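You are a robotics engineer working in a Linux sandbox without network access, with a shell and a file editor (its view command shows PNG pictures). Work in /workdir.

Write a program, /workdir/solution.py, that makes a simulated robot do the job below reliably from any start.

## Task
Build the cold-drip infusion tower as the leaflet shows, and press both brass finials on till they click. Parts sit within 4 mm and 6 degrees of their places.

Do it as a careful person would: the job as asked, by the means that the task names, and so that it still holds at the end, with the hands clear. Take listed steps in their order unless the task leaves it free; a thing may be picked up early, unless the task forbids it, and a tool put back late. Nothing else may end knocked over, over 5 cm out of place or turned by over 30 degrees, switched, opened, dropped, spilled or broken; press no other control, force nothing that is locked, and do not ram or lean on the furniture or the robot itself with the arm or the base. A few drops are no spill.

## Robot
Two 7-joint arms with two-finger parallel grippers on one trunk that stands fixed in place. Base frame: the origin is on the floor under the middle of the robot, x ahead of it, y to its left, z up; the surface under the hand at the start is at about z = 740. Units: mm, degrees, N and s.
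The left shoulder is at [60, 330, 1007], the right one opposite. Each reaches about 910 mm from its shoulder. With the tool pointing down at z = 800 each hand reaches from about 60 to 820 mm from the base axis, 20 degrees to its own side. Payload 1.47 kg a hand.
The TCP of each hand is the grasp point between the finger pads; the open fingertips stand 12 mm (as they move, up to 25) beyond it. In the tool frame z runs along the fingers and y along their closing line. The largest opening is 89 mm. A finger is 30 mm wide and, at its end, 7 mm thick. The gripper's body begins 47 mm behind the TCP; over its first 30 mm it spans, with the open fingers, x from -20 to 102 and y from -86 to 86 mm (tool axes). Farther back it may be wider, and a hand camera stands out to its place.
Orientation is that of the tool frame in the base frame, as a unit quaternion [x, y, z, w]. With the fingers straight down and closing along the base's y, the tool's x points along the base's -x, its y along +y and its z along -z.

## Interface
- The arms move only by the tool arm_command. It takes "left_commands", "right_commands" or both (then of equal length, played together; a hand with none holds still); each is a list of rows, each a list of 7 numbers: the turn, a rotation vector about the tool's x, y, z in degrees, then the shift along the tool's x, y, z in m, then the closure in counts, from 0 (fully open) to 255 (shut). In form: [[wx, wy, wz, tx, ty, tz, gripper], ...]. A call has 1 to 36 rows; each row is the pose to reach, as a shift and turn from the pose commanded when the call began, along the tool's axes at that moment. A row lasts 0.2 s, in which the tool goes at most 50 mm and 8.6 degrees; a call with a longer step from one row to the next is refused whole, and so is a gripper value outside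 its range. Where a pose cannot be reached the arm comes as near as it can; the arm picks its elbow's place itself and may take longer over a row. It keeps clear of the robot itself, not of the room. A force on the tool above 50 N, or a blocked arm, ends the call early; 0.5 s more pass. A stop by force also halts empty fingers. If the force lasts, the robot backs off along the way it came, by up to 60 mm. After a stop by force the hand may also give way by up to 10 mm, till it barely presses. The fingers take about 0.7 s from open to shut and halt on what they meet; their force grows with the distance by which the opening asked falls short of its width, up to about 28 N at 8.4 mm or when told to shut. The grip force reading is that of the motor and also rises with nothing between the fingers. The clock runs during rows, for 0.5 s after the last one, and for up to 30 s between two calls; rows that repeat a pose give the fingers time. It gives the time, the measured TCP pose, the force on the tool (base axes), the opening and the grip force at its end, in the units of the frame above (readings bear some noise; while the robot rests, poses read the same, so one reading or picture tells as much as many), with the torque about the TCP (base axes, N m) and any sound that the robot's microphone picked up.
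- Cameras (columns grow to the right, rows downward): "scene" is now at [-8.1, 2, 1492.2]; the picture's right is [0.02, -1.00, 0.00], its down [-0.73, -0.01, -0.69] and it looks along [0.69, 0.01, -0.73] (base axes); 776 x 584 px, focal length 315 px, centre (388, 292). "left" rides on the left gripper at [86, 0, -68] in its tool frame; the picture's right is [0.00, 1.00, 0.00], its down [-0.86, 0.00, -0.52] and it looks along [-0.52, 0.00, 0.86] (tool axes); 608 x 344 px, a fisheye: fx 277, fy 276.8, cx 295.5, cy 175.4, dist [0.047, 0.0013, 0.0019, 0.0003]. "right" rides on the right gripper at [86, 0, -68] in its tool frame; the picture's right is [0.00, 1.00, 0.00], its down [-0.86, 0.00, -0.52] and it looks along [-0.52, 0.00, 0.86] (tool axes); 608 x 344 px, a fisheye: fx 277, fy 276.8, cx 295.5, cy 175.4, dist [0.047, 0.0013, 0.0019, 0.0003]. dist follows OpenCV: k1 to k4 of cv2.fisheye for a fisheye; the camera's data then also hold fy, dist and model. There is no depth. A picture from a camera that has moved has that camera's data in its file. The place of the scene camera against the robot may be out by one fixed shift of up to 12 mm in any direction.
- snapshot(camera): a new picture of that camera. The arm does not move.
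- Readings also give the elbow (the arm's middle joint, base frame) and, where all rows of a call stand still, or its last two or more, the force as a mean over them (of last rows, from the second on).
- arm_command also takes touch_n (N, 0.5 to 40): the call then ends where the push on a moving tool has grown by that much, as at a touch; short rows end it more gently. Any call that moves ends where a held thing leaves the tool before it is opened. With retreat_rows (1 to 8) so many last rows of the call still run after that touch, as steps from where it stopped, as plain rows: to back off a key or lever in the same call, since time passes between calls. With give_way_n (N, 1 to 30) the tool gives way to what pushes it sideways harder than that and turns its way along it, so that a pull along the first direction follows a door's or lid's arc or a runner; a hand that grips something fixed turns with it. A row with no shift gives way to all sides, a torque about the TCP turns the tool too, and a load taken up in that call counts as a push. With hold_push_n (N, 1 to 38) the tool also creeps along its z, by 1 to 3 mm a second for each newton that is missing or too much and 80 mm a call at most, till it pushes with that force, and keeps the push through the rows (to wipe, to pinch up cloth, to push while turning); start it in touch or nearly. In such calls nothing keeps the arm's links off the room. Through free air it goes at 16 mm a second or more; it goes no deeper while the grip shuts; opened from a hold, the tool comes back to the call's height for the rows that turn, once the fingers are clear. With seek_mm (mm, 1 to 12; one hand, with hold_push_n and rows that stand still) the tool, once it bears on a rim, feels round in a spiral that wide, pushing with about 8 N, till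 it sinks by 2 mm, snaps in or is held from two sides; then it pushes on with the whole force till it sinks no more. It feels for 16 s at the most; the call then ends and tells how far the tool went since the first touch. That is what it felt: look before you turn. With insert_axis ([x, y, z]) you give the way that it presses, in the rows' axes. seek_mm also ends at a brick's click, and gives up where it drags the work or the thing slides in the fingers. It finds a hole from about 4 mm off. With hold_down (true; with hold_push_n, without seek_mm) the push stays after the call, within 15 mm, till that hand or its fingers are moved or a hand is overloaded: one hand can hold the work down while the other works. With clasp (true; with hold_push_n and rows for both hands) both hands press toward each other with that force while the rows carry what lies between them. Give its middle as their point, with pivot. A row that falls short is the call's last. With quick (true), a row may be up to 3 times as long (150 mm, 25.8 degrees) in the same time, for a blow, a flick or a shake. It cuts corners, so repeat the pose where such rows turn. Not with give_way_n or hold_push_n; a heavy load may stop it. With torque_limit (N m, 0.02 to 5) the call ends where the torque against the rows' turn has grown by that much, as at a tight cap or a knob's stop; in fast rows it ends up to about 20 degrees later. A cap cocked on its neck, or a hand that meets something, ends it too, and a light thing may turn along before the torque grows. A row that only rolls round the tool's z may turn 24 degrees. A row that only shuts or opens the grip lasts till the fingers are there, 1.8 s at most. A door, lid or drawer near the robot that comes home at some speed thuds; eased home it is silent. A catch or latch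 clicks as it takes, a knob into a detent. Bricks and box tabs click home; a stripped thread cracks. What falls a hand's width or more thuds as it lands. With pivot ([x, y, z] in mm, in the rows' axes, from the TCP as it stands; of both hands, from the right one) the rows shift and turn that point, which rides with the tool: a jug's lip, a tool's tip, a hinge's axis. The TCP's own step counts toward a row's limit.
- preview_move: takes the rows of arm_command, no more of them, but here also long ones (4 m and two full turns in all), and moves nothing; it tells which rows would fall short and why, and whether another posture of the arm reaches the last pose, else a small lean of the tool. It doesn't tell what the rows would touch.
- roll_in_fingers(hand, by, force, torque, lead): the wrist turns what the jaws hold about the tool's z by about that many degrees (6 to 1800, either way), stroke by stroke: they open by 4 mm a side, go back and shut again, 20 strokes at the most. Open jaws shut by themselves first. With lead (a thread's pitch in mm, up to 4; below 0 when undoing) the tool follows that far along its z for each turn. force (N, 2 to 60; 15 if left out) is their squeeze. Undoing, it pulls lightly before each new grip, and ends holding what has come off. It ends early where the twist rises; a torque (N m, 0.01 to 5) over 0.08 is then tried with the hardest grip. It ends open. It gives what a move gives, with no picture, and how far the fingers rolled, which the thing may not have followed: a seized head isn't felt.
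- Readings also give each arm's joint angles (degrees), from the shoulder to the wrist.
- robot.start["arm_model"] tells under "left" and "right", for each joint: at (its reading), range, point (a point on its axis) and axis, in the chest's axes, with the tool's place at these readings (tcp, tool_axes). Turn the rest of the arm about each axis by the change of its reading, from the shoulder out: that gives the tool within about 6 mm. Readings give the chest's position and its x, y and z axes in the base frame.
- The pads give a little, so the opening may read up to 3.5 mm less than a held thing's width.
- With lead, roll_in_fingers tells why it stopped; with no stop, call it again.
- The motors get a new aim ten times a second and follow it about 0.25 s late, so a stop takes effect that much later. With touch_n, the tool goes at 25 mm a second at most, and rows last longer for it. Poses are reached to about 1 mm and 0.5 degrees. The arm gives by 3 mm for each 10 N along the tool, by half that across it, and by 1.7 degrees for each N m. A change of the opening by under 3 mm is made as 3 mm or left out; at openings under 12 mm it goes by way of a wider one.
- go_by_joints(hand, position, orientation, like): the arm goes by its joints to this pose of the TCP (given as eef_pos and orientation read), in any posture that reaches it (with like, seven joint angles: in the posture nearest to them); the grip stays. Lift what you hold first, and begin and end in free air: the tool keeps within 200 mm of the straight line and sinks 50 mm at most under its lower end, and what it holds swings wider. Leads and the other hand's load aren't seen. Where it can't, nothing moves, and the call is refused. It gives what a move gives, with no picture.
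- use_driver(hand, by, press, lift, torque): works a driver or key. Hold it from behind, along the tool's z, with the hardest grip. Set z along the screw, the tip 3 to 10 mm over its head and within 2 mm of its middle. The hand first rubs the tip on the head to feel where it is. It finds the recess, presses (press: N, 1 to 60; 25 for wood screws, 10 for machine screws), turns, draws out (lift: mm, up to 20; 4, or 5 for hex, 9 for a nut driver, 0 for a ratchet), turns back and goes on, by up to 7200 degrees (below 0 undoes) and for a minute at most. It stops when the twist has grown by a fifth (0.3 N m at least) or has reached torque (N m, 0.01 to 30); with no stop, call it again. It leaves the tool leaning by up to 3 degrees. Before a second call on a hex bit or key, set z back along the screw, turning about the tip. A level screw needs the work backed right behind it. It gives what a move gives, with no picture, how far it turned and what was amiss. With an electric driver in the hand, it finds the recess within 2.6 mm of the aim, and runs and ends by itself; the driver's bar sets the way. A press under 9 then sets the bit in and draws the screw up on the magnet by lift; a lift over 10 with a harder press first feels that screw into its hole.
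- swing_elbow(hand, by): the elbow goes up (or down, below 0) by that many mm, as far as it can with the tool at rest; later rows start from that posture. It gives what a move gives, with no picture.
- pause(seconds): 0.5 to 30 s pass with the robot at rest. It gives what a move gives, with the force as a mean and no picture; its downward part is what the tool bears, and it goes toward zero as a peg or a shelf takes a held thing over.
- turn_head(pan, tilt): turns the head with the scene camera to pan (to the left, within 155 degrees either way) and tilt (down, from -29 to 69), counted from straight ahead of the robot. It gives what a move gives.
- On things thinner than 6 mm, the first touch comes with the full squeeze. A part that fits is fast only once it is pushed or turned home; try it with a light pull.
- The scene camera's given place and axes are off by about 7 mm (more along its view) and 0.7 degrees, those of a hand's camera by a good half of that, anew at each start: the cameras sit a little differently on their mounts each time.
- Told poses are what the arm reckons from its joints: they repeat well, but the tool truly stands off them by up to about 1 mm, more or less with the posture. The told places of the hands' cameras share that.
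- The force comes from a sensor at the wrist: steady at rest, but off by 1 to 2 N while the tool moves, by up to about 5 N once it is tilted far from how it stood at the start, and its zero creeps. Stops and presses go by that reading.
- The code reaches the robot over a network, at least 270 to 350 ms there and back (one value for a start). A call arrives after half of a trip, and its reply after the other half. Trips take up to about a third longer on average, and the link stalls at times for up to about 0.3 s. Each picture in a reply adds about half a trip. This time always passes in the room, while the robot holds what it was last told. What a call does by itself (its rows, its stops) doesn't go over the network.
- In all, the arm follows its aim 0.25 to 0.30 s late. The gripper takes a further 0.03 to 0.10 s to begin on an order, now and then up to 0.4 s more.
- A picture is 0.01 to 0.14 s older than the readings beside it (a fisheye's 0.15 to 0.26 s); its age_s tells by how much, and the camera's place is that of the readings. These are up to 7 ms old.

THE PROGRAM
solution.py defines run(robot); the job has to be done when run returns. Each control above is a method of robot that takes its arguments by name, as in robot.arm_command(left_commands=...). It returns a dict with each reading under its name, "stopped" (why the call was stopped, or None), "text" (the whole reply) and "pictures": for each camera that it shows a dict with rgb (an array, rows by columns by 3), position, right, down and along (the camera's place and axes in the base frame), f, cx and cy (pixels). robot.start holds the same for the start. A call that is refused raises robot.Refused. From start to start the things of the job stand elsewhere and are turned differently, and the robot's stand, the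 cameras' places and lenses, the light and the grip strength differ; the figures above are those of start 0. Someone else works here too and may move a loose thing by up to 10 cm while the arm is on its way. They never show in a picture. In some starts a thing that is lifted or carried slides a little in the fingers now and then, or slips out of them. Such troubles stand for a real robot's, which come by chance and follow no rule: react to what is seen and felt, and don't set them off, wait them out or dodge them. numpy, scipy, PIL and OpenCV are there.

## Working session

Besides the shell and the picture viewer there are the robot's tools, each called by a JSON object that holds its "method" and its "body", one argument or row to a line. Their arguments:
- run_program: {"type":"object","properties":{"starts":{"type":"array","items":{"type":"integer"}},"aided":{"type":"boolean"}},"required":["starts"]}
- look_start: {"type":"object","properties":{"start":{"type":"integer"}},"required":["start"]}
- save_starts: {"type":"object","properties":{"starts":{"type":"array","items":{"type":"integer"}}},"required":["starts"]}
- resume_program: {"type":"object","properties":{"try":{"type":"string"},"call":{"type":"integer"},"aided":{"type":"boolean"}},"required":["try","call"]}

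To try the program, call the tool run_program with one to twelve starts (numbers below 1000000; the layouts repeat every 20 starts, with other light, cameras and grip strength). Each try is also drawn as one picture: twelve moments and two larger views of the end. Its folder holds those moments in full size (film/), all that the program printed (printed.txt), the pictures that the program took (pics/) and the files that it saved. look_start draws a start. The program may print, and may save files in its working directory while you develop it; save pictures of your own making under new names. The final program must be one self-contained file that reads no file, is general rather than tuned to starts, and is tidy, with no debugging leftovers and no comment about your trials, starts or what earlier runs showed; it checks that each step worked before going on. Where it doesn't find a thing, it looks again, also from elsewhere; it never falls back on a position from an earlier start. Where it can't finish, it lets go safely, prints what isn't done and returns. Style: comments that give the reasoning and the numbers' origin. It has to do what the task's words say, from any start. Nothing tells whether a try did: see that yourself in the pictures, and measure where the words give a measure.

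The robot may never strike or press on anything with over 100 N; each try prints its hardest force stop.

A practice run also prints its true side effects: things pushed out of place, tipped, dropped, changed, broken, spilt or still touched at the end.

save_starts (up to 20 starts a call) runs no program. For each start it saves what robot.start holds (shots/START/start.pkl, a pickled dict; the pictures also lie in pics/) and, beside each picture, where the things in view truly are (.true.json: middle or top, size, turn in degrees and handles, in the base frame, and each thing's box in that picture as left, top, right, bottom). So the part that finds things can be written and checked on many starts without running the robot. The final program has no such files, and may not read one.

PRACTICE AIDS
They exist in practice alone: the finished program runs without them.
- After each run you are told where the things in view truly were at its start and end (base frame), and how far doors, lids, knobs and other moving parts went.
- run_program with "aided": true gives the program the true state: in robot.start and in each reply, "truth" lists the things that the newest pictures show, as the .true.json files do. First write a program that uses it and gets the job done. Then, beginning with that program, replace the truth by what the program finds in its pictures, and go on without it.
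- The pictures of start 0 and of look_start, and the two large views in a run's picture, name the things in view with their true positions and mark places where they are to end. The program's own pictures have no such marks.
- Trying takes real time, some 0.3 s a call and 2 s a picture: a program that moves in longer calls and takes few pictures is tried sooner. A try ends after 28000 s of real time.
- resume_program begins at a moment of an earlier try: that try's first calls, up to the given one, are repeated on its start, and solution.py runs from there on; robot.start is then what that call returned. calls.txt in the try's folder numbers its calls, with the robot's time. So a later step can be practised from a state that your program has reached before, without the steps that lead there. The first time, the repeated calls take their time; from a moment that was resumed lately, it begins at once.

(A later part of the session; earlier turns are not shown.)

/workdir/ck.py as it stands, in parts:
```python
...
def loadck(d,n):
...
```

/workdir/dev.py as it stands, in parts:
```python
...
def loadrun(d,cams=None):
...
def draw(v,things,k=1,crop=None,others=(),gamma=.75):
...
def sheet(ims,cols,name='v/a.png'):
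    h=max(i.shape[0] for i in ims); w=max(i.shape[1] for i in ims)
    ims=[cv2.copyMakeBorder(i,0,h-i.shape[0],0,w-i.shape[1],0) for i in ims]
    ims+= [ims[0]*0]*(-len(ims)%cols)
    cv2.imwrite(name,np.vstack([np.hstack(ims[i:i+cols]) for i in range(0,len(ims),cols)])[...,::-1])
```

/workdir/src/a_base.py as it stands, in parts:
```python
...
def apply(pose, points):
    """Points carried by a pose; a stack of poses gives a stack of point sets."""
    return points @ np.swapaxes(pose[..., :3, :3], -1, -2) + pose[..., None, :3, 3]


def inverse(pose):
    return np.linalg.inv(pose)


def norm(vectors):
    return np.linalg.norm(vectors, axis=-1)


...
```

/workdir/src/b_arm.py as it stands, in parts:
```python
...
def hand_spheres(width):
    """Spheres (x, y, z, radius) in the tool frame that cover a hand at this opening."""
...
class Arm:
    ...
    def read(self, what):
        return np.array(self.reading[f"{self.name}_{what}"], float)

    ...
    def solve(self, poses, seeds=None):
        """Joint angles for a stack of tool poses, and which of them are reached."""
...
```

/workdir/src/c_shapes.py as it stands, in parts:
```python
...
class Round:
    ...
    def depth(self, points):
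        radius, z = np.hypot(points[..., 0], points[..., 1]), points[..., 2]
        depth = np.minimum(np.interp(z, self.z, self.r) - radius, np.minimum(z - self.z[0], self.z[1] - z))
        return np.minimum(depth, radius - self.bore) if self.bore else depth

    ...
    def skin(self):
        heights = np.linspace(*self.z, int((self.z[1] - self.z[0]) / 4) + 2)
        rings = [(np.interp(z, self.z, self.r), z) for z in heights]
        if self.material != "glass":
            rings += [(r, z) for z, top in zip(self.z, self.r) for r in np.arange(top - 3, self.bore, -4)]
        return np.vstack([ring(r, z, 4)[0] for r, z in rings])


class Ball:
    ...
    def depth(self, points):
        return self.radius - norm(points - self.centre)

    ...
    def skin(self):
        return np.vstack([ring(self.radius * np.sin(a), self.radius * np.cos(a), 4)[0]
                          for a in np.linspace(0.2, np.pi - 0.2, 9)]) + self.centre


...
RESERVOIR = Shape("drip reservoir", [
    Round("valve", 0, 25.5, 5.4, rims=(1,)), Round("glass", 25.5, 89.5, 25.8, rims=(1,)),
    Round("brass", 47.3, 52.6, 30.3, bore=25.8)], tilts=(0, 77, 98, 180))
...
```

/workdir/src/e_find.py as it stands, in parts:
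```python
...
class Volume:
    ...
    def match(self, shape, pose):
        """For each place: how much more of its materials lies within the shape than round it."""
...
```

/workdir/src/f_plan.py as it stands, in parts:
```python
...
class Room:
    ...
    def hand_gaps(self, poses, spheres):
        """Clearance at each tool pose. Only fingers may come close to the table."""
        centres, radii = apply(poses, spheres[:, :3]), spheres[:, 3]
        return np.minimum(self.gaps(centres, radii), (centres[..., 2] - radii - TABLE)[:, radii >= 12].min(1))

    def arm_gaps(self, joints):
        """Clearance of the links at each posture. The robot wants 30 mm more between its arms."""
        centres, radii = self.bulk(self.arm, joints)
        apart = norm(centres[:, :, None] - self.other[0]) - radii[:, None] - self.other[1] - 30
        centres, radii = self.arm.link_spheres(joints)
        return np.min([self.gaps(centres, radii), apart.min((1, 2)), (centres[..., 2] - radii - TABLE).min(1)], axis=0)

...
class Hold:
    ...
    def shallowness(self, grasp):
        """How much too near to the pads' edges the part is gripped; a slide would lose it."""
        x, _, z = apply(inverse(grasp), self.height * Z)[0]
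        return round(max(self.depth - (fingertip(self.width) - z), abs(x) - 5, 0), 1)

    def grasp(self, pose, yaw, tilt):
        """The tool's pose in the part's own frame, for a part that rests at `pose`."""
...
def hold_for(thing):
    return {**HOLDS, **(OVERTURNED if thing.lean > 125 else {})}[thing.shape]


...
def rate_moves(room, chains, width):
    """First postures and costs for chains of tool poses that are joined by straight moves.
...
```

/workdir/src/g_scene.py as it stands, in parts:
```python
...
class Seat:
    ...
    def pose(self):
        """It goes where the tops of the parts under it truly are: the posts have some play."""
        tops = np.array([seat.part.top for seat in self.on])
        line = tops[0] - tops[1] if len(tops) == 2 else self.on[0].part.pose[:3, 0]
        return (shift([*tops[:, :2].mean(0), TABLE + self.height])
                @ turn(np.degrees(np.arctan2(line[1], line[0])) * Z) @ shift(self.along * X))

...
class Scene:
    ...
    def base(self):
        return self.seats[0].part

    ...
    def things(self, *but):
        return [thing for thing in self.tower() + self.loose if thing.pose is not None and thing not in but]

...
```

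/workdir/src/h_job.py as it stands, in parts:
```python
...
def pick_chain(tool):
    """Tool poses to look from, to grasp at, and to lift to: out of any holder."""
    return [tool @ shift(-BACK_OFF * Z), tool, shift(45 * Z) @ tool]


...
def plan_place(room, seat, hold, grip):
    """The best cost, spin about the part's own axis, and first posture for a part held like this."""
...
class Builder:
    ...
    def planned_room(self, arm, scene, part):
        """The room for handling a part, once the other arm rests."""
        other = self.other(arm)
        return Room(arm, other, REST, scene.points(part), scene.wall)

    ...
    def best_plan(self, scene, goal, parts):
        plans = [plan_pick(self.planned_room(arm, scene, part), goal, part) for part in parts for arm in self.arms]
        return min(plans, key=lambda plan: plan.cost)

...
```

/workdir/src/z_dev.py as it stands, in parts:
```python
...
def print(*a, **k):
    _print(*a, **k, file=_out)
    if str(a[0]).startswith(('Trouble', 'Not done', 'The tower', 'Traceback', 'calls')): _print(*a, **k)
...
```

```bash
cd /workdir && sed -n 260,500p src/h_job.py
```

```text
        self.origin = None if part.astray else Spot(part.shape, part.pose)
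        return self.lift(arm)

    def lift(self, arm):
        """Lifts what has been gripped. If it slides far, it is put back, to be gripped anew."""
        part, low, rested, grip, width = arm.load, arm.pose, arm.load.pose, arm.grip, arm.width
        arm.line(pick_chain(low)[2], step=10)
        self.measure_load(arm)
        slid = norm(apply(arm.grip, arm.hold.height * Z) - apply(grip, arm.hold.height * Z))[0]
        part.slides += slid > 6 or abs(arm.width - width) > 2.5
        if slid <= 6 and abs(arm.width - width) <= 2.5 or part.slides > 2:
            return True
        print("   SLID", round(slid, 1), arm.width, width)  # dev
        arm.line(low, step=2, touch_n=4)
        part.pose, arm.load = rested, None
        arm.set_width(arm.hold.approach)
        arm.line(arm.pose @ shift(-BACK_OFF * Z))
        return False

    # ---- setting it down

    def measure_load(self, arm):
        """Finds how the part sits in the fingers; returns the picture, and how well it showed there."""
        view, part = self.look(arm), arm.load
        pads = arm.pose @ shift(apply(arm.grip, arm.hold.height * Z)[0] * [1, 0, 1])
        before = dev_err(part)  # dev
        play = part.shape.height - arm.hold.height + arm.hold.depth
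        share = find_slide(part, view, pads, arm.pulled, play, arm.bumped)
        print("   held", round(share, 2), np.concatenate(difference(pads, part.pose @ inverse(arm.grip) @ inverse(view.tool) @ pads)), "before", before, "after", dev_err(part))  # dev
        arm.grip = inverse(arm.pose) @ part.pose
        return view, share

    def hover(self, arm, seat):
        """Brings the part near its seat and measures both; returns the spin with which it goes in."""
        for _ in range(4):
            cost, spin, posture = plan_place(self.room(arm), seat, arm.hold, arm.grip)
            print("PLACE", np.round(cost), spin, posture.round(), "call", _DEV["n"])  # dev
            if not np.isfinite(cost):
                break
            self.travel(arm, posture, place_chain(seat, spin, arm.grip)[0])
            view, share = self.measure_load(arm)
            if seat.on:
                if share < CHANCE:
                    raise Trouble(f"it does not show how the {seat.shape.name} sits in the fingers")
                self.scene.measure_seat(seat, view)
                self.scene.check_vessels(view)
            turned, move = difference(arm.pose, place_chain(seat, spin, arm.grip)[0])
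            if norm(turned) < 5 and norm(move) < 12:
                return spin
        raise Trouble(f"the {seat.shape.name} can't be brought to its place as it is held")

    def lower(self, arm, seat):
        """Lowers the part by feel till it rests on its seat, trying round about if it is caught."""
        allowed = min(seat.depth / 2, 6)  # a part that is caught on the rim stands twice as high
        for attempt, nudge in enumerate(self.NUDGES):
            spin = self.hover(arm, seat)
            _, over, seated, _ = place_chain(seat, spin, arm.grip)
            sight = unit(np.cross(Z, seated[:3, 1]))
            nudged = shift(nudge[0] * sight + nudge[1] * seated[:3, 1])
            arm.line(nudged @ over, step=10)
            print("   over", nudge, (arm.pose @ arm.grip - nudged @ over @ arm.grip)[:3, 3], dev_tip(self, arm, seat))  # dev
            # Slowly where it enters and where it lands, since a stop takes a quarter second.
            heights = [seat.depth + 5]
            while heights[-1] > -5:
                slow = not 6 < heights[-1] < seat.depth - 3
                heights.append(heights[-1] - (1.3 if slow else min(4.5, heights[-1] - 5)))
            touched = arm.command([shift(height * Z) @ nudged @ seated for height in heights[1:]], touch_n=5)
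            short = arm.pose[2, 3] - seated[2, 3]
            print("   down", round(short, 1), touched, arm.read("force"), arm.width, dev_text(arm))  # dev
            if not seat.snug:
                return
            if short > allowed or not touched:
                # It may have slid in the fingers and be home all the same.
                self.measure_load(arm)
                short = arm.load.pose[2, 3] - seat.pose[2, 3]
                print("   short", round(short, 1))  # dev
            if short < allowed and angle((arm.pose @ arm.grip)[:3, 2], seat.pose[:3, 2]) < 5:
                return
            arm.line(shift((over[2, 3] - arm.pose[2, 3] + 15) * Z) @ arm.pose, step=5)
            if attempt == 0:
                arm.doubts.append(arm.joints)  # from another side, the pictures err in another way
        arm.doubts.append(arm.joints)
        raise Trouble(f"the {seat.shape.name} does not go into its place")

    def place(self, arm, seat):
        part, clicks = arm.load, arm.clicks
        self.lower(arm, seat)
        part.pose, part.astray, arm.load = seat.pose, False, None
        if seat.on:
            self.scene.loose.remove(part)
            seat.part, seat.filled = part, True
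            seat.unclicked, seat.presses = part.shape is FINIAL and arm.clicks == clicks, 0
        arm.set_width(arm.hold.release)
        if part.lean > 45:
            self.robot.pause(seconds=2)  # the fingers, barely open, keep it from rolling away
        arm.line(arm.pose @ shift(-BACK_OFF * Z))
        if not seat.on:
            locate(part, self.look(arm), self.scene.things(part), self.scene.clutter)
            print("   put", part.centre - apply(seat.pose, part.shape.centre)[0], dev_err(part))  # dev
            return
        seat.checked = self.scene.sits(seat, [self.look(arm)])
        if not seat.checked:
            raise Trouble(f"the {part.shape.name} does not seem to sit in its place")

    def press(self, seat):
        """Presses a finial down with the shut fingertips until it clicks."""
        finial = seat.part

        def tool(yaw, tilt):
            # A hand that has to lean to reach so far presses with the lower edge of its tips.
            return tool_pose(finial.top, yaw, tilt) @ shift([15 * (tilt > 0), 0, -fingertip(0)])

        angles = np.array(list(itertools.product(range(0, 360, 15), range(0, 61, 15))))
        chains = np.array([[shift(40 * Z) @ tool(*pair), tool(*pair)] for pair in angles])
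        plans = []
        for arm in self.arms:
            postures, costs = rate_moves(self.planned_room(arm, self.scene, finial), chains, 60)
            k = np.argmin(costs + angles[:, 1])
            plans.append((costs[k] + angles[k, 1], angles[k], postures[k], arm))
        cost, pair, posture, arm = min(plans, key=lambda plan: plan[0])
        print("PRESS", arm.name, np.round(cost), pair, posture.round(), "call", _DEV["n"])  # dev
        if not np.isfinite(cost):
            raise Trouble("no hand reaches the top of the finial")
        self.rest(self.other(arm))
        arm.set_width(60)  # to see between the fingers
        self.travel(arm, posture, shift(40 * Z) @ tool(*pair))
        view = self.look(arm)
        self.scene.measure_seat(seat, view)
        finial.pose = seat.pose
        share = fit(finial, [view], [0, 0, 0, 1, 1, 0.5], self.scene.things(finial), reach=4)
        print("   finial", round(share, 2), dev_err(finial))  # dev
        if share < 0.6 * plain(finial):
            raise Trouble("the finial is not on its pin")
        arm.set_width(0)
        arm.line(shift(6 * Z) @ tool(*pair), step=10)
        idle, clicks = arm.read("force")[2], arm.clicks
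        arm.line(shift(-6 * Z) @ tool(*pair), step=1, touch_n=3)
        start, pushed = arm.pose, np.zeros(3)
        seat.presses += 1
        try:
            for _ in range(25):
                force, drift = arm.read("force")[2] - idle, (arm.pose - start)[:3, 3]
                print("   push", round(force, 1), drift, dev_text(arm))  # dev
                # Push fits take 45 N at most; the finial has only 2 mm to go.
                if arm.clicks > clicks or force > 45 or norm(drift) > 6:
                    break
                # The arm gives by 3 mm or more for 10 N, and sideways too, which would tip the tower.
                step = -drift * [1, 1, 0] - np.clip(0.3 * (48 - force), 1, 4) * Z
                arm.command([shift(step) @ arm.pose] * 3)
                pushed += step
        finally:
            seat.unclicked = arm.clicks == clicks
            arm.line(shift(-pushed * (not arm.reading["stopped"])) @ arm.pose, step=5)
            arm.line(shift(40 * Z) @ arm.pose)
        if seat.unclicked:
            arm.doubts.append(posture)
            raise Trouble("the finial did not click")

    # ---- all of it

    def let_go(self):
        """Sets down what a hand holds: where it came from, on a free spot, or just as it hangs in the fingers."""
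        for arm in self.arms:
            if arm.load:
                room, part = self.room(arm), arm.load
                hanging = tool_pose([0, 0, 0], 0) @ arm.grip
                lowest = min(apply(hanging, part.shape.skin)[:, 2].min(), -fingertip(arm.width))
                spots = itertools.chain([self.origin] if self.origin else [], *self.scene.spots(part),
                                        *self.scene.spots(part, [shift((TABLE - lowest) * Z) @ hanging]))
                spot = next((spot for spot in spots if plan_place(room, spot, arm.hold, arm.grip)[0] < TIGHT), None)
                self.origin = None  # it gets one attempt only
                if not spot:
                    raise Trouble(f"there is nowhere to set the {part.shape.name} down")
                self.place(arm, spot)

    def work_on(self, seat):
        """Takes one step towards getting this seat done."""
        if seat.part:
            self.press(seat)
        else:
            # The posts are the first parts to stand in the hands' way.
            plan = seat.shape is LONG_POST and self.plan_ahead() or self.plan(seat)
            if self.pick(plan):
                self.place(plan.arm, plan.goal)

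    def build(self):
        """Works through the leaflet. After any trouble it frees its hands and surveys anew."""
        troubles, sure = 0, False
        for _ in range(60):  # fifteen steps do if all goes well
            dev_checkpoint(self, sure)  # dev
            try:
                if not sure:
                    self.let_go()
                    self.survey()
                    sure = True
                seat = next((seat for seat in self.scene.seats if seat.pending), None)
                if seat is None:
                    return
                self.work_on(seat)
                for arm in self.arms:
                    arm.doubts.clear()
            except (Trouble, self.robot.Refused, ValueError, cv2.error) as trouble:  # the last two: a useless picture
                print(f"Trouble: {trouble}.")
                print(_tb.format_exc()) if isinstance(trouble, (ValueError, cv2.error)) else 0  # dev
                troubles, sure = troubles + 1, False
                if troubles == MOST_TROUBLES:
                    return

    def finish(self):
        """Leaves the hands empty and clear, and tells what isn't done."""
        for step in (self.let_go, *(lambda arm=arm: self.rest(arm) for arm in self.arms)):
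            try:
                step()
            except (Trouble, self.robot.Refused) as trouble:
                print(f"Trouble: {trouble}.")
        missing = [seat.shape.name + (" (not clicked)" if seat.part else "") for seat in self.scene.seats
                   if not seat.part or seat.unclicked]
        print("Not done: " + ", ".join(missing) + "." if missing else "The tower is built.")


def run(robot):
    builder = Builder(robot)
    try:
        builder.build()
    finally:
        builder.finish()
```

```bash
cd /workdir && ls runs | tail -30 && grep -n -B14 -A22 Trouble runs/030_start193/dev.txt | cut -c1-260 | head -150
```

```text
027_start153
027_start154
027_start155
027_start156
027_start158
028_start161
028_start164
028_start165
028_start167
028_start168
028_start170
028_start171
028_start172
028_start175
028_start176
028_start177
028_start179
029_start164
030_start180
030_start181
030_start182
030_start183
030_start184
030_start186
030_start187
030_start189
030_start193
030_start194
030_start197
030_start198
191-   set finial 0.8 [-0.8 -0.4 -0.   0.2 -0.7  0.2] err[ 2.5 -0.3  0.7] lean 0.9/0
192-PRESS right 29.0 [30  0] [22. 38. 10. 45. -6. 98. -1.] call 253
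193-   base 0.72 err[2.7 2.  0. ] lean 0.0/0 dyaw -0.2
194-   on ring shelf 0.73 err[ 1.1  0.9 -0. ] lean 0.0/0 dyaw -0.0
195-   finial 0.7 err[ 1.2 -0.7  0.2] lean 0.0/0
196-   push 0.6 [0. 0. 0.] []
197-   push 5.2 [ 0.   0.3 -0.1] []
198-   push 9.9 [-0.4  0.  -0.2] []
199-   push 14.5 [ 0.4  0.2 -0.3] []
200-   push 18.5 [ 0.7  0.3 -0.4] []
201-   push 23.4 [-0.1  0.5 -0.5] []
202-   push 26.3 [ 0.3 -0.2 -1.1] ['heard: snap']
203-SPOT inf inf [[  0.    0.    1. ]
204- [619.1  10.9 936.7]]
205:Trouble: no grasp brings the drip reservoir to its place.
206-  base [np.float64(0.5549680987942162), np.float64(0.5234727133268525)] err[ 2.5  0.7 -0. ] lean 0.0/0 dyaw -0.2
207-   base 0.67 err[ 1.4  0.5 -0. ] lean 0.0/0 dyaw 0.3
208-   set long post 0.71 [ 0.6 -0.1 -0.9  0.3  0.3  2.6] err[1.7 0.7 3.1] lean 0.6/0
209-   set long post 0.74 [-0.3 -0.1 -0.2  0.1 -1.   1.3] err[2.4 0.4 1.8] lean 0.3/0
210-   set ring shelf 0.48 [-0.6 -0.3  0.7  0.2  0.4  0.5] err[ 1.8 -0.5  0.5] lean 0.6/0 dyaw 0.4
211-   set infusion chamber 0.43 [ 0.   1.1 -0.7 -0.2  0.1  1.4] err[1.7 0.3 1.4] lean 1.1/0
212-   set short post 0.58 [ 0.7 -0.4 -1.1  0.6  0.2  1.5] err[ 1.7 -0.3  2. ] lean 0.8/0
213-   set short post 0.6 [-0.5 -0.2 -0.   0.1 -0.4  0.7] err[ 2.1 -0.5  1.2] lean 0.5/0
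214-   set ring shelf 0.59 [-0.5  0.1  0.5  0.1  0.2  0.8] err[1.7 0.4 0.8] lean 0.5/0 dyaw 0.2
215-   set finial 0.52 [ 0.6 -1.2  0.1  0.8  0.1 -0.3] err[ 1.5 -0.1  1.2] lean 1.4/0
216-   set finial 0.56 [-1.4 -0.  -0.2  0.  -0.5 -0.4] err[ 2.  -0.6  1.1] lean 1.4/0
217-  survey wooden lid [0.5, 0.19, 0.18] [(64, False), (24, True)] err[2.4 0.2 0.6] lean 0.2/0
218-  survey drip reservoir [0.07, 0.07, 0.04] [] err[1.5 1.  0.8] lean 0.0/0
219:Trouble: no drip reservoir is to be seen.
220-  base [np.float64(0.5346188668003572), np.float64(0.5731097300649127)] err[ 3.1  0.8 -0. ] lean 0.0/0 dyaw -0.1
221-   base 0.62 err[ 1.7  0.5 -0. ] lean 0.0/0 dyaw 0.3
222-   set long post 0.7 [ 0.7  0.3 -0.5 -0.4  0.9  2.8] err[1.4 0.4 3.3] lean 0.8/0
223-   set long post 0.75 [-0.3 -0.2 -0.6  0.4 -1.2  1.4] err[2.8 0.6 1.9] lean 0.4/0
224-   set ring shelf 0.45 [-0.7 -0.3  0.5 -0.1  1.   1.2] err[ 1.3 -0.5  1.2] lean 0.8/0 dyaw 0.5
225-   set infusion chamber 0.41 [-0.4  1.7 -0.2 -1.1 -0.9  1.8] err[ 1.8 -0.3  1.8] lean 1.7/0
226-   set short post 0.59 [ 1.1 -0.1 -0.   0.2 -0.1  1.5] err[ 1.6 -0.5  2. ] lean 1.1/0
227-   set short post 0.56 [ 0.2  0.1  0.8  0.2 -0.2  1.1] err[ 2.  -0.3  1.6] lean 0.2/0
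228-   set ring shelf 0.6 [ 0.2 -0.1  0.4  0.   1.5  0.8] err[0.8 0.6 0.8] lean 0.2/0 dyaw 0.2
229-   set finial 0.53 [ 0.7  2.2 -0.6 -0.7 -0.1 -0.8] err[ 0.9 -0.4  0.7] lean 2.3/0
230-   set finial 0.48 [ 0.1  1.1 -0.2 -0.3 -0.6 -0.3] err[ 1.8 -0.4  1.2] lean 1.1/0
231-  survey wooden lid [0.56, 0.21, 0.19] [(64, False), (24, True)] err[3.1 0.1 0.6] lean 0.2/0
232-  survey drip reservoir [0.08, 0.08, 0.05] [] err[0.1 0.9 0.7] lean 0.2/0
233-PICK drip reservoir left 247.0 [270  42] [  6.  64.  10.  46.  36.  67. -93.] call 330
234-   look 0.47 moved [ 0.6  0.4 -0. ] False err[0.7 1.2 0.7] lean 2.7/0
235-   near 0.18 moved [-0.4 -0.4  0. ] err[0.3 0.8 0.8] lean 2.2/0 False
236-   grip 52.1 [ 0.   0.8 -0.2 -1.4 -0.5 -0.7]
237-   held 0.21 [ 0.2  1.2  0.1 -0.9 -0.   1.2] before err[0.6 0.1 0.4] lean 2.1/1 after err[ 0.8 -0.7 -1. ] lean 3.2/1
238-PLACE 39.0 300 [ 12.   4.  10. 107.  37.  41. -60.] call 340
239-    route left 2 short [0.0, 0.0] ends [25.  16.3] tried 13
240-   held 0.35 [-0.   0.3 -0.   1.2 -0.4 -1.8] before err[ 0.1  0.2 -1.5] lean 0.2/3 after err[0.5 0.5 0.6] lean 0.4/3
241-   base 0.53 err[ 0.3  0.9 -0. ] lean 0.0/0 dyaw 0.0
```

```bash
cd /workdir && cat moves.py && python3 moves.py runs/030_start193 2>&1 | tail -30
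```

```text
import pickle,sys,numpy as np
for d in sys.argv[1:]:
    st,calls=pickle.load(open(d+'/log.pkl','rb')); print('==',d)
    known={}
    for t in st.get('truth') or []: known.setdefault(t['name'],[]).append(t)
    last=st
    for i,(n,kw,o) in enumerate(calls):
        if isinstance(o,str): print(i+1,o); continue
        if n!='snapshot': last=o
        ev=[l for l in o['text'].split('\n') if l.startswith('heard') or 'left the tool' in l or 'limit' in l]
        if ev: print(i+1,n,ev,[np.round(last[h+'_eef_pos']) for h in ('left','right')])
        for t in o.get('truth') or []:
            L=known.setdefault(t['name'],[]); c=np.array(t['centre'])
            hand=min(np.linalg.norm(c-last[h+'_eef_pos']) for h in ('left','right'))
            if not L or min(np.linalg.norm(c-k['centre']) for k in L)>2.5:
                if hand>90 and i>30: print('  ',i+1,t['name'],t['centre'],t['tilt'],t['yaw'],'hand',round(hand))
                L.append(t)
== runs/030_start193
233 arm_command ['heard: snap'] [array([ 619.,   74., 1041.]), array([ 178., -331., 1223.])]
266 arm_command ['heard: snap'] [array([ 177.,  332., 1223.]), array([ 620.,  -54., 1042.])]
```

```bash
cd /workdir && head -30 runs/030_start193/dev.txt | cut -c1-220; cat dev.py; ls runs/030_start193 | head -40; cat ck.py
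```

```text
  base [np.float64(0.8858152094566158), np.float64(0.8808475327998271)] err[ 2.8  1.3 -0. ] lean 0.0/0 dyaw -0.1
  survey ring shelf [0.68, 0.64, 0.11] [(64, False), (24, True)] err[0.6 0.4 0. ] lean 0.0/0 dyaw 0.6
  survey ring shelf [0.64, 0.11, 0.09] [(64, False), (24, True)] err[ 0.3 -0.4  0. ] lean 0.0/0 dyaw 0.4
  survey long post [0.55, 0.54, 0.14] [(64, False), (24, True)] err[1.  0.5 0.5] lean 0.2/0
  survey long post [0.54, 0.14, 0.12] [(64, False), (24, True)] err[ 1.4 -0.1  0.5] lean 0.4/0
  survey short post [0.42, 0.42, 0.16] [(64, False), (24, True)] err[0.7 0.  0.5] lean 0.0/0
  survey short post [0.42, 0.16, 0.15] [(64, False), (24, True)] err[1.  0.3 0.5] lean 0.1/0
  survey wooden lid [0.54, 0.19, 0.19] [(64, False), (24, True)] err[2.2 0.3 0.6] lean 0.3/0
  survey finial [0.51, 0.5, 0.41] [(64, False), (24, True)] err[2.2 1.2 0.1] lean 88.8/89
  survey finial [0.41, 0.41, 0.33] [(64, False), (24, True)] err[2.5 1.3 0.2] lean 88.4/89
  survey steel filter [0.38, 0.07, 0.06] [(64, False), (24, True)] err[3.  1.1 0. ] lean 0.4/0
  survey infusion chamber [0.3, 0.09, 0.06] [(64, False), (24, True)] err[ 2.5 -0.4  0. ] lean 0.5/0
  survey drip reservoir [0.26, 0.08, 0.07] [(64, False), (24, True)] err[1.4 1.1 0.8] lean 0.1/0
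  survey catch flask [0.26, 0.1, 0.08] [(64, False), (24, True)] err[ 1.9  0.1 -0.2] lean 0.2/0
PICK catch flask right 84.0 [15  0] [  2.   4.  10. 136.  -1.  39.  -2.] call 30
   look 0.6 moved [-1.3 -0.9  0. ] False err[ 0.6 -0.7 -0.1] lean 0.9/0
   near 0.47 moved [-0.3 -0.2 -0. ] err[ 0.2 -0.9 -0.2] lean 0.8/0 False
   grip 56.0 [-0.   0.3 -0.3  0.4  0.5 -0.3]
   held 0.65 [ 0.1 -0.6  0.   0.2  0.5 -1.3] before err[ 0.4 -0.2  0.1] lean 0.8/0 after err[ 0.9 -0.6  1.4] lean 1.4/0
PLACE 90.0 255 [25. 40. 10. 85. -9. 55. 38.] call 38
   held 0.61 [-0.1 -0.  -0.  -0.  -1.2 -0.6] before err[ 1.1 -1.4  0.9] lean 0.3/1 after err[ 1.1 -0.2  1.5] lean 0.3/1
   base 0.52 err[1.3 0.5 0. ] lean 0.0/0 dyaw -0.4
   on base 0.52 err[1.3 0.5 0. ] lean 0.0/0 dyaw -0.4
   over (0, 0) [-0.2  0.7 -0.1] 
   down 3.6 True [-0.2  0.1 -0.8] 56.0 []
   set catch flask 0.48 [-1.4  0.8 -0.  -0.9 -0.9 -0.6] err[ 0.4  0.1 -0.8] lean 1.6/0
SPOT 228.78540316515927 125.69293040022666 [[   0.8    0.6    0. ]
 [ 567.4 -270.6  751.1]]
PICK finial right 53.0 [ 0. 90.] [ 14.  56.  10.  56. -10.  67.  54.] call 46
   look 0.8 moved [-1.4 -1.1 -0.5] False err[ 1.1  0.2 -0.3] lean 88.0/89
import pickle,sys,time,glob,json,os
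exec(''.join(open(f).read() for f in sorted(glob.glob('src/[a-y]_*.py'))))
dev_err=dev_text=dev_tip=dev_checkpoint=lambda *a:''; _DEV={'n':0}
from geo import save,plane
np.set_printoptions(precision=2,suppress=True,linewidth=200)
NAMES={'tower base':BASE,'ring shelf':SHELF,'long post':LONG_POST,'short post':SHORT_POST,'brass finial':FINIAL,'catch flask':FLASK,'infusion chamber':CHAMBER,'drip reservoir':RESERVOIR,'steel filter':FILTER,'wooden lid':LID}
def tthing(t):
    sh=NAMES[t['name']]; R=turn(t['yaw']*Z)
    if t['tilt']>30: R=upright_along(np.array([np.sin(np.radians(t['tilt']))*np.cos(np.radians(t['yaw']-90)),np.sin(np.radians(t['tilt']))*np.sin(np.radians(t['yaw']-90)),np.cos(np.radians(t['tilt']))]))
    T=shift(t['centre'])@R@shift(-sh.centre)
    if t['tilt']<3: T[2,3]=t['foot_top_z'][0]
    return Thing(sh,T)
def truth(s):
    from tools_truth import things
    return [tthing(t) for t in things(s%20) if t['name'] in NAMES]
def loadrun(d,cams=None):
    st,calls=pickle.load(open(d+'/log.pkl','rb')); cams=cams or {h:Camera() for h in SIDE}; last=dict(st); V=[]; files=iter(sorted(glob.glob(d+'/pics/*.png'))[-max(1,sum(n=='snapshot' for n,_,_ in calls)):])
    for i,(n,kw,o) in enumerate(calls):
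        if isinstance(o,str): continue
        if n!='snapshot': last=o; continue
        h=kw['camera']; f=next(files)
        if h=='scene': continue
        p=dict(o['pictures'][h]); p['rgb']=cv2.imread(f)[...,::-1].copy()
        T=shift(last[h+'_eef_pos']); T[:3,:3]=Rotation.from_quat(last[h+'_orientation']).as_matrix()
        v=View(p,cams[h],T,last[h+"_width"]); v.width=last[h+"_width"]; v.hand=h; v.n=i+1; v.truth=o.get('truth'); V.append(v)
    return V,cams
def oldview(f,cam,width=89):
    h,p=list(pickle.load(open(f,'rb'))['pictures'].items())[0]
    C=shift(p['position']); C[:3,:3]=np.column_stack([p['right'],p['down'],p['along']])
    M=shift([86.5,0,-68]); M[:3,:3]=np.column_stack([[0,1,0],[-.8558,0,-.5173],[-.5173,0,.8558]])
    v=View(p,cam,C@inverse(M),width); v.hand=h; return v
def draw(v,things,k=1,crop=None,others=(),gamma=.75):
    im=(255*(v.picture['rgb']/255.)**gamma).astype('u1'); x0=y0=0
    if crop:
        c=v.project(things[0].centre[None])[0]; r=crop if crop>1 else int(things[0].shape.size*290/norm(things[0].centre-v.eye))+6
        x0,y0=int(c[0])-r,int(c[1])-r; im=cv2.warpAffine(im,np.array([[1.,0,-x0],[0,1,-y0]]),(2*r,2*r))
        if k>20: k=k/(2*r)
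    im=cv2.resize(im,None,fx=k,fy=k,interpolation=cv2.INTER_CUBIC)
    if not crop:
        for c in cv2.findContours(v.clear,cv2.RETR_LIST,cv2.CHAIN_APPROX_SIMPLE)[0]: cv2.polylines(im,[(c*k).astype('i4')],True,(0,0,255))
    for t in things:
        p,tn=v.model_edges(t,[o for o in [*things,*others] if o is not t])
        if not len(p): continue
        P=apply(t.pose,p); w=v.find_edges(P,tn@t.pose[:3,:3].T,1)[2]
        for u,ww in zip((v.project(P)-[x0,y0]+.5)*k-.5,w): cv2.circle(im,tuple(int(round(a)) for a in u),1 if k>2.5 else 0,(0,255,0) if ww>.4 else (255,0,255),-1)
    return im
def calrun(d):
    """views of a run with calibrated cameras"""
    V,cams=loadrun(d); f=d+'/cal.pkl'
    if os.path.exists(f):
        for h,(c,k) in pickle.load(open(f,'rb')).items(): cams[h].correction=c; cams[h].cast=k
        return V,cams
    own={h:[v for v in V[:14] if v.hand==h] for h in SIDE}
    for o in own.values(): learn_cast(o)
    base=search(BASE,Volume(V[:14]),[],3)[0][1]
    for o in own.values(): fit(base,o,[0,0,5,10,10,0],reach=6,calibrate=True)
    pickle.dump({h:(c.correction,c.cast) for h,c in cams.items()},open(f,'wb'))
    return V,cams
def vtruth(v,shape=None):
    return [tthing(t) for t in v.truth if t['name'] in NAMES and shape in (None,NAMES[t['name']])]
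def sheet(ims,cols,name='v/a.png'):
    h=max(i.shape[0] for i in ims); w=max(i.shape[1] for i in ims)
    ims=[cv2.copyMakeBorder(i,0,h-i.shape[0],0,w-i.shape[1],0) for i in ims]
    ims+= [ims[0]*0]*(-len(ims)%cols)
    cv2.imwrite(name,np.vstack([np.hstack(ims[i:i+cols]) for i in range(0,len(ims),cols)])[...,::-1])
calls.txt
ck_0000.pkl
ck_0046.pkl
ck_0065.pkl
ck_0082.pkl
ck_0101.pkl
ck_0119.pkl
ck_0135.pkl
ck_0152.pkl
ck_0169.pkl
ck_0186.pkl
ck_0203.pkl
ck_0220.pkl
ck_0235.pkl
ck_0253.pkl
ck_0268.pkl
ck_0300.pkl
ck_0348.pkl
ck_0365.pkl
dev.txt
film
film.png
log.pkl
pics
printed.txt
solution.py
exec(open('dev.py').read())
class R:
    Refused=Exception
def loadck(d,n):
    st,calls=pickle.load(open(d+'/log.pkl','rb')); r=R(); r.start=st
    class U(pickle.Unpickler):
        def persistent_load(s,k): return r if k=='robot' else globals()[k]
    b,sure=U(open(f'{d}/ck_{n:04d}.pkl','rb')).load()
    last=[o for nm,kw,o in calls[:n] if nm!='snapshot' and not isinstance(o,str)][-1]
    for a in b.arms: a.reading=last
    return b
```

```bash
cd /workdir && export OMP_NUM_THREADS=1 OPENBLAS_NUM_THREADS=1 && cat > t62.py <<'E'
exec(open('ck.py').read())
d='runs/030_start193'
for n in (253,268,300):
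    b=loadck(d,n); s=b.scene
    r=[p for p in s.loose if p.shape is RESERVOIR]
    print(n,'base',s.base.centre,s.base.pose[:3,0],'wall',s.wall,[(p.centre,p.lean) for p in r], len(s.clutter), len(s.phantoms))
    if r:
        c=s.clutter[norm((s.clutter-r[0].centre)[:,:2])<110]; print(len(c), c[:,2].max() if len(c) else 0)
b=loadck(d,253)
V,cams=loadrun(d,b.cameras)
vs=[v for v in V if 268<v.n<300]
r=[p for p in b.scene.loose if p.shape is RESERVOIR][0]
sheet([draw(v,[r],k=.8) for v in vs],3)
print([v.n for v in vs])
E
python3 -u t62.py
```

```text
253 base [619.95  10.54 753.  ] [0. 1. 0.] wall 540.0 [(array([761.41,  15.14, 784.75]), np.float64(0.1480680196783067))] 16524 0
263 821.9828707688005
268 base [620.65  12.05 753.  ] [0. 1. 0.] wall 540.0 [(array([761.41,  15.14, 784.75]), np.float64(0.1480680196783067))] 16524 1
263 821.9828707688005
300 base [619.44  10.49 753.  ] [-0.01  1.    0.  ] wall 542.0 [] 14088 1
[273, 275, 277, 279, 281, 283, 285, 288, 290, 292, 294, 296, 298]
```

View /workdir/v/a.png

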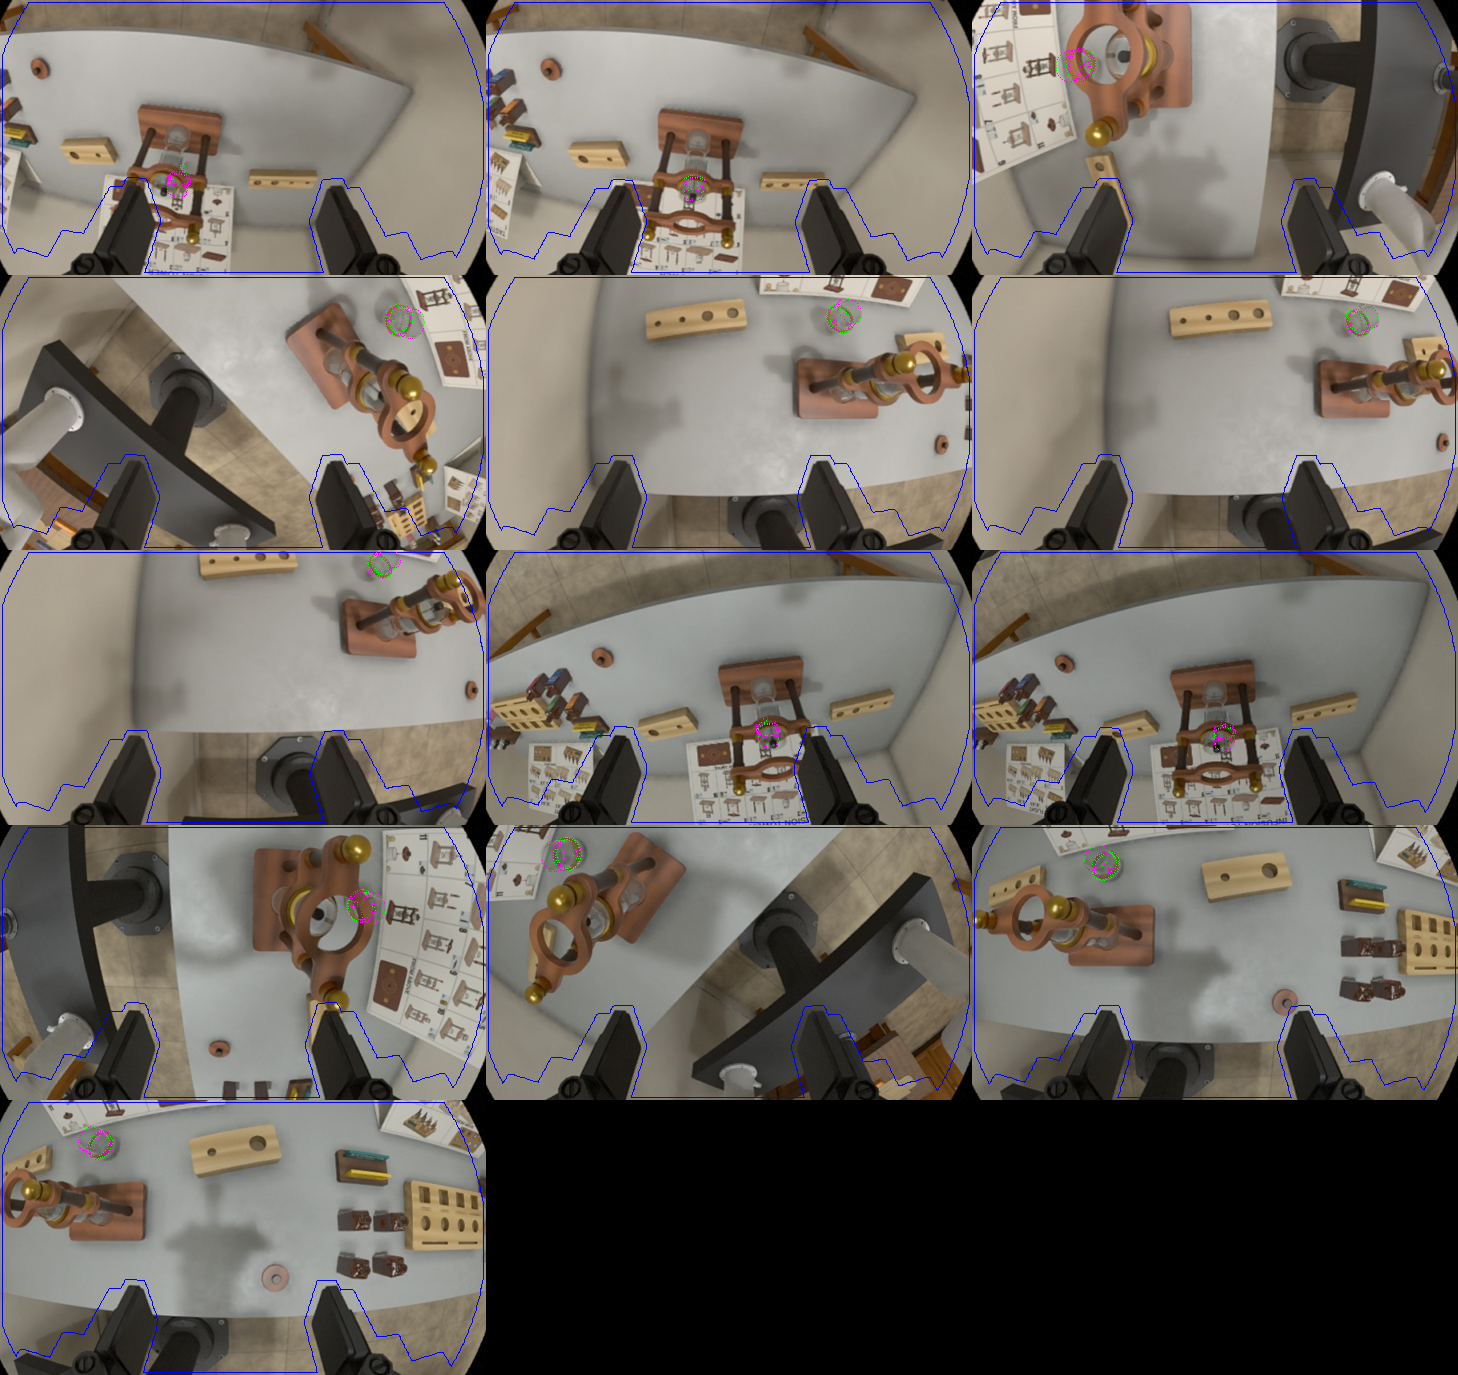

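```bash
cd /workdir && export OMP_NUM_THREADS=1 OPENBLAS_NUM_THREADS=1 && cat > t63.py <<'E'
exec(open('ck.py').read())
d='runs/030_start193'
for n in (253,300):
    b=loadck(d,n); s=b.scene
    if n==253: r=[p for p in s.loose if p.shape is RESERVOIR][0]
    else: s.loose.append(r)
    seat=[x for x in s.seats if x.shape is RESERVOIR][0]
    p=b.best_plan(s,seat,[r]); print(n,p.cost,p.arm.name,p.angles)
    c=s.clutter; near=c[norm((c-r.centre)[:,:2])<150]
    top=near[np.argsort(-near[:,2])][:8]; print(top)
    im=np.full((800,800,3),255,'u1')
    for q in c[np.argsort(c[:,2])]:
        u=(int(400-(q[1]-15)*2),int(400-(q[0]-761)*2)); k=int(np.clip((q[2]-740)*1.5,0,255)); cv2.circle(im,u,4,(k,0,255-k),-1)
    for t in s.things():
        for q in t.skin[::3]:
            cv2.circle(im,(int(400-(q[1]-15)*2),int(400-(q[0]-761)*2)),1,(0,160,0),-1)
    globals()['im%d'%n]=im
    s.clutter=c[:0]; p=b.best_plan(s,seat,[r]); print(' no clutter',p.cost,p.arm.name,p.angles)
sheet([im253,im300],2)
E
python3 -u t63.py; grep -h "PICK drip" runs/*_start{13,33,53,73,93,113,133,153,173}/dev.txt 2>/dev/null
```

```text
253 inf left (0, 0)
[[908.52  37.77 881.27]
 [908.67  35.4  881.21]
 [903.86  44.9  878.13]
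 [904.06  42.55 878.05]
 [905.62 -21.49 877.38]
 [905.68  35.44 877.35]
 [906.07 -16.76 877.19]
 [900.82  63.68 876.89]]
 no clutter inf left (0, 0)
300 inf left (0, 0)
[[906.83 -20.54 882.88]
 [906.83 -20.54 874.88]
 [906.83 -20.54 866.88]
 [906.83 -20.54 858.88]
 [906.83 -20.54 850.88]
 [906.83 -20.54 842.88]
 [741.79   7.22 838.46]
 [746.28  23.24 836.86]]
 no clutter inf left (0, 0)
PICK drip reservoir left 217.0 [270  42] [  6.  63.  10.  46.  36.  67. -93.] call 255
PICK drip reservoir left 197.0 [270  42] [  5.  63.  10.  47.  38.  67. -95.] call 262
PICK drip reservoir left 267.0 [270  42] [  6.  64.  10.  45.  36.  67. -93.] call 277
PICK drip reservoir left 254.0 [270  42] [  6.  64.  10.  46.  36.  67. -93.] call 296
```

```bash
cd /workdir && export OMP_NUM_THREADS=1 OPENBLAS_NUM_THREADS=1 && cat > t64.py <<'E'
exec(open('ck.py').read())
d='runs/030_start193'
b=loadck(d,253); s=b.scene
r=[p for p in s.loose if p.shape is RESERVOIR][0]
seat=[x for x in s.seats if x.shape is RESERVOIR][0]
print(r.pose)
hold=hold_for(r)
for arm in b.arms:
    room=b.planned_room(arm,s,r)
    angles=list(itertools.product(range(0,360,5),(0,10,20,30,36,42,50,55,60,70)))
    grasps=np.array([hold.grasp(r.pose,*a) for a in angles])
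    ch=np.array([pick_chain(r.pose@g) for g in grasps])
    post,cost=rate_moves(room,ch,hold.approach)
    sp=hand_spheres(hold.approach)
    own=(r.shape.depth(apply(grasps,sp[:,:3]))+sp[:,3]).max(1)
    for k in np.argsort(cost)[:14]:
        if np.isfinite(cost[k]): print(arm.name,angles[k],round(cost[k]),'own',round(own[k],1),'shallow',hold.shallowness(grasps[k]),post[k].round(),'place',round(plan_place(room,seat,hold,inverse(grasps[k]))[0],0))
    for a in [(270,42),(285,42),(255,42),(270,30)]:
        k=angles.index(a); j,ok=arm.solve(ch[k]); print(arm.name,a,ok,room.hand_gaps(ch[k],sp),room.arm_gaps(j),j[1].round())
E
python3 -u t64.py
```

```text
[[  1.    -0.     0.   761.31]
 [ -0.     1.     0.    15.08]
 [ -0.    -0.     1.   740.  ]
 [  0.     0.     0.     1.  ]]
left (280, 50) 31 own -6.1 shallow 0.3 [   4.   53.   10.   69.   52.   53. -102.] place 44.0
left (280, 55) 32 own -5.7 shallow 0.0 [   3.   54.   10.   70.   59.   54. -108.] place 46.0
left (280, 60) 33 own -5.8 shallow 0.0 [   1.   55.   10.   71.   65.   56. -114.] place 47.0
left (285, 60) 34 own -5.8 shallow 0.0 [   2.   51.   10.   78.   70.   50. -116.] place 48.0
left (280, 70) 35 own -6.2 shallow 0.0 [  -1.   59.   10.   70.   75.   62. -123.] place 53.0
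left (275, 50) 35 own -6.1 shallow 0.3 [   4.   58.   10.   60.   48.   59. -101.] place 45.0
left (275, 55) 35 own -5.7 shallow 0.0 [   2.   59.   10.   61.   54.   61. -107.] place 47.0
left (285, 70) 36 own -6.2 shallow 0.0 [  -0.   54.   10.   78.   81.   56. -127.] place 54.0
left (275, 60) 36 own -5.8 shallow 0.0 [   1.   60.   10.   61.   60.   62. -111.] place 47.0
left (285, 55) 36 own -5.7 shallow 0.0 [   4.   50.   10.   77.   63.   48. -109.] place 46.0
left (275, 42) 37 own -6.5 shallow 0.6 [  6.  58.  10.  57.  38.  59. -92.] place 40.0
left (290, 70) 38 own -6.2 shallow 0.0 [   1.   51.   10.   84.   88.   52. -131.] place 55.0
left (275, 70) 39 own -6.2 shallow 0.0 [  -1.   64.   10.   60.   69.   68. -119.] place 55.0
left (295, 70) 43 own -6.2 shallow 0.0 [   2.   48.   10.   89.   96.   47. -135.] place 53.0
left (270, 42) [ True  True False] [25. 25. 25.] [25. 25. 25.] [ 10.  72.  10.  38.  35.  65. -91.]
left (285, 42) [ True  True  True] [25.   25.   22.47] [25.    0.78 12.68] [ 11.  59.  10.  63.  42.  44. -88.]
left (255, 42) [False False False] [25. 25. 25.] [-2.78 -8.29 21.8 ] [ 11.  87.  10.  38.  32.  90. -94.]
left (270, 30) [False False False] [25. 25. 25.] [25.   -1.33  1.01] [ 14.  74.  10.  38.  21.  69. -81.]
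right (80, 55) 31 own -5.7 shallow 0.0 [   6.   55.   10.   68.   59.   52. -106.] place 46.0
right (80, 60) 33 own -5.8 shallow 0.0 [   4.   56.   10.   69.   65.   54. -112.] place 47.0
right (80, 70) 35 own -6.2 shallow 0.0 [   2.   59.   10.   69.   76.   59. -123.] place 56.0
right (75, 60) 36 own -5.8 shallow 0.0 [   5.   52.   10.   76.   71.   48. -114.] place 49.0
right (75, 70) 36 own -6.2 shallow 0.0 [   3.   55.   10.   77.   83.   54. -126.] place 53.0
right (85, 55) 39 own -5.7 shallow 0.0 [   5.   60.   10.   59.   54.   59. -105.] place 46.0
right (85, 50) 39 own -6.1 shallow 0.3 [  6.  59.  10.  58.  48.  58. -99.] place 44.0
right (85, 60) 39 own -5.8 shallow 0.0 [   4.   61.   10.   60.   60.   60. -110.] place 47.0
right (80, 50) 40 own -6.1 shallow 0.3 [  7.  55.  10.  67.  51.  51. -99.] place 43.0
right (70, 70) 40 own -6.2 shallow 0.0 [   4.   51.   10.   83.   90.   49. -130.] place 52.0
right (85, 70) 41 own -6.2 shallow 0 [   2.   65.   10.   59.   71.   65. -119.] place 52.0
right (65, 70) 47 own -6.2 shallow 0 [   5.   48.   10.   88.   98.   45. -134.] place 56.0
right (85, 42) 51 own -6.5 shallow 0.6 [  9.  60.  10.  53.  37.  59. -89.] place 41.0
right (75, 55) 55 own -5.7 shallow 0.0 [   7.   51.   10.   75.   63.   46. -107.] place 46.0
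right (270, 42) [False False False] [25. 25. 25.] [-55.72 -13.18  16.66] [  27.   50.   10.   69.  -10.   55. -160.]
right (285, 42) [False False False] [25.   25.   22.47] [  25.   -146.89 -146.88] [  69.  100.   10.   38. -139.  100.  -20.]
right (255, 42) [False False False] [25. 25. 25.] [-68.62 -56.39 -65.32] [  30.   78.   10.   38.  -10.   94. -160.]
right (270, 30) [False False False] [25. 25. 25.] [-58.92 -15.43  23.31] [  24.   55.   10.   59.   -8.   62. -160.]
```

```bash
cd /workdir && cat t9.py; grep -h "^PICK" runs/030_*/dev.txt runs/028_*/dev.txt runs/027_*/dev.txt | python3 -c "
import sys,re,collections
c=collections.defaultdict(collections.Counter)
for l in sys.stdin:
    m=re.match(r'PICK (.*?) (left|right) (\S+) \[\s*(\S+)\s+(\S+?)\s*\]',l)
    c[m[1]][round(float(m[5]))]+=1
for k,v in c.items(): print(k,sorted(v.items()))
"
```

```text
__name__='x'
exec(open('t19.py').read())
for n in [int(a) for a in sys.argv[1:] if a.isdigit()] or range(20):
    b,S=setup(n); t0=time.time(); out=[]; S.outline=cv2.convexHull(np.float32([t.centre[:2] for t in S.things()]))
    for seat in S.seats[1:]:
        while seat.shape is LONG_POST:
            p=b.plan_ahead()
            if not p: break
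            p.part.pose=p.goal.pose; out.append(f'[{p.arm.name[0]}{p.cost:.0f}/{p.angles[1]:.0f} {time.time()-t0:.0f}s]')
        parts=[p for p in S.loose if p.shape is seat.shape]
        if not parts: out.append('?'); p=Thing(seat.shape)
        else:
            c,a,p,an,po,_=b.best_plan(S,seat,parts); out.append(f'{a.name[0]}{c:.0f}/{an[1]}'); S.loose.remove(p)
        p.pose=seat.pose; seat.part=p
    print(n,round(time.time()-t0),' '.join(out),flush=True)
catch flask [(0, 38)]
long post [(0, 55), (10, 18), (20, 1), (30, 3)]
ring shelf [(-15, 2), (0, 62), (15, 11), (30, 1)]
infusion chamber [(0, 33), (10, 4)]
steel filter [(0, 30), (10, 6)]
short post [(0, 50), (10, 16), (20, 2), (30, 4), (85, 1), (90, 2)]
finial [(-90, 4), (-85, 3), (85, 7), (90, 75), (95, 1), (100, 3), (105, 1), (115, 1), (120, 1)]
drip reservoir [(-120, 1), (-30, 2), (0, 15), (10, 3), (20, 9), (30, 2), (42, 3), (60, 1), (65, 1), (75, 1), (150, 1)]
wooden lid [(0, 23), (10, 9), (20, 4)]
```

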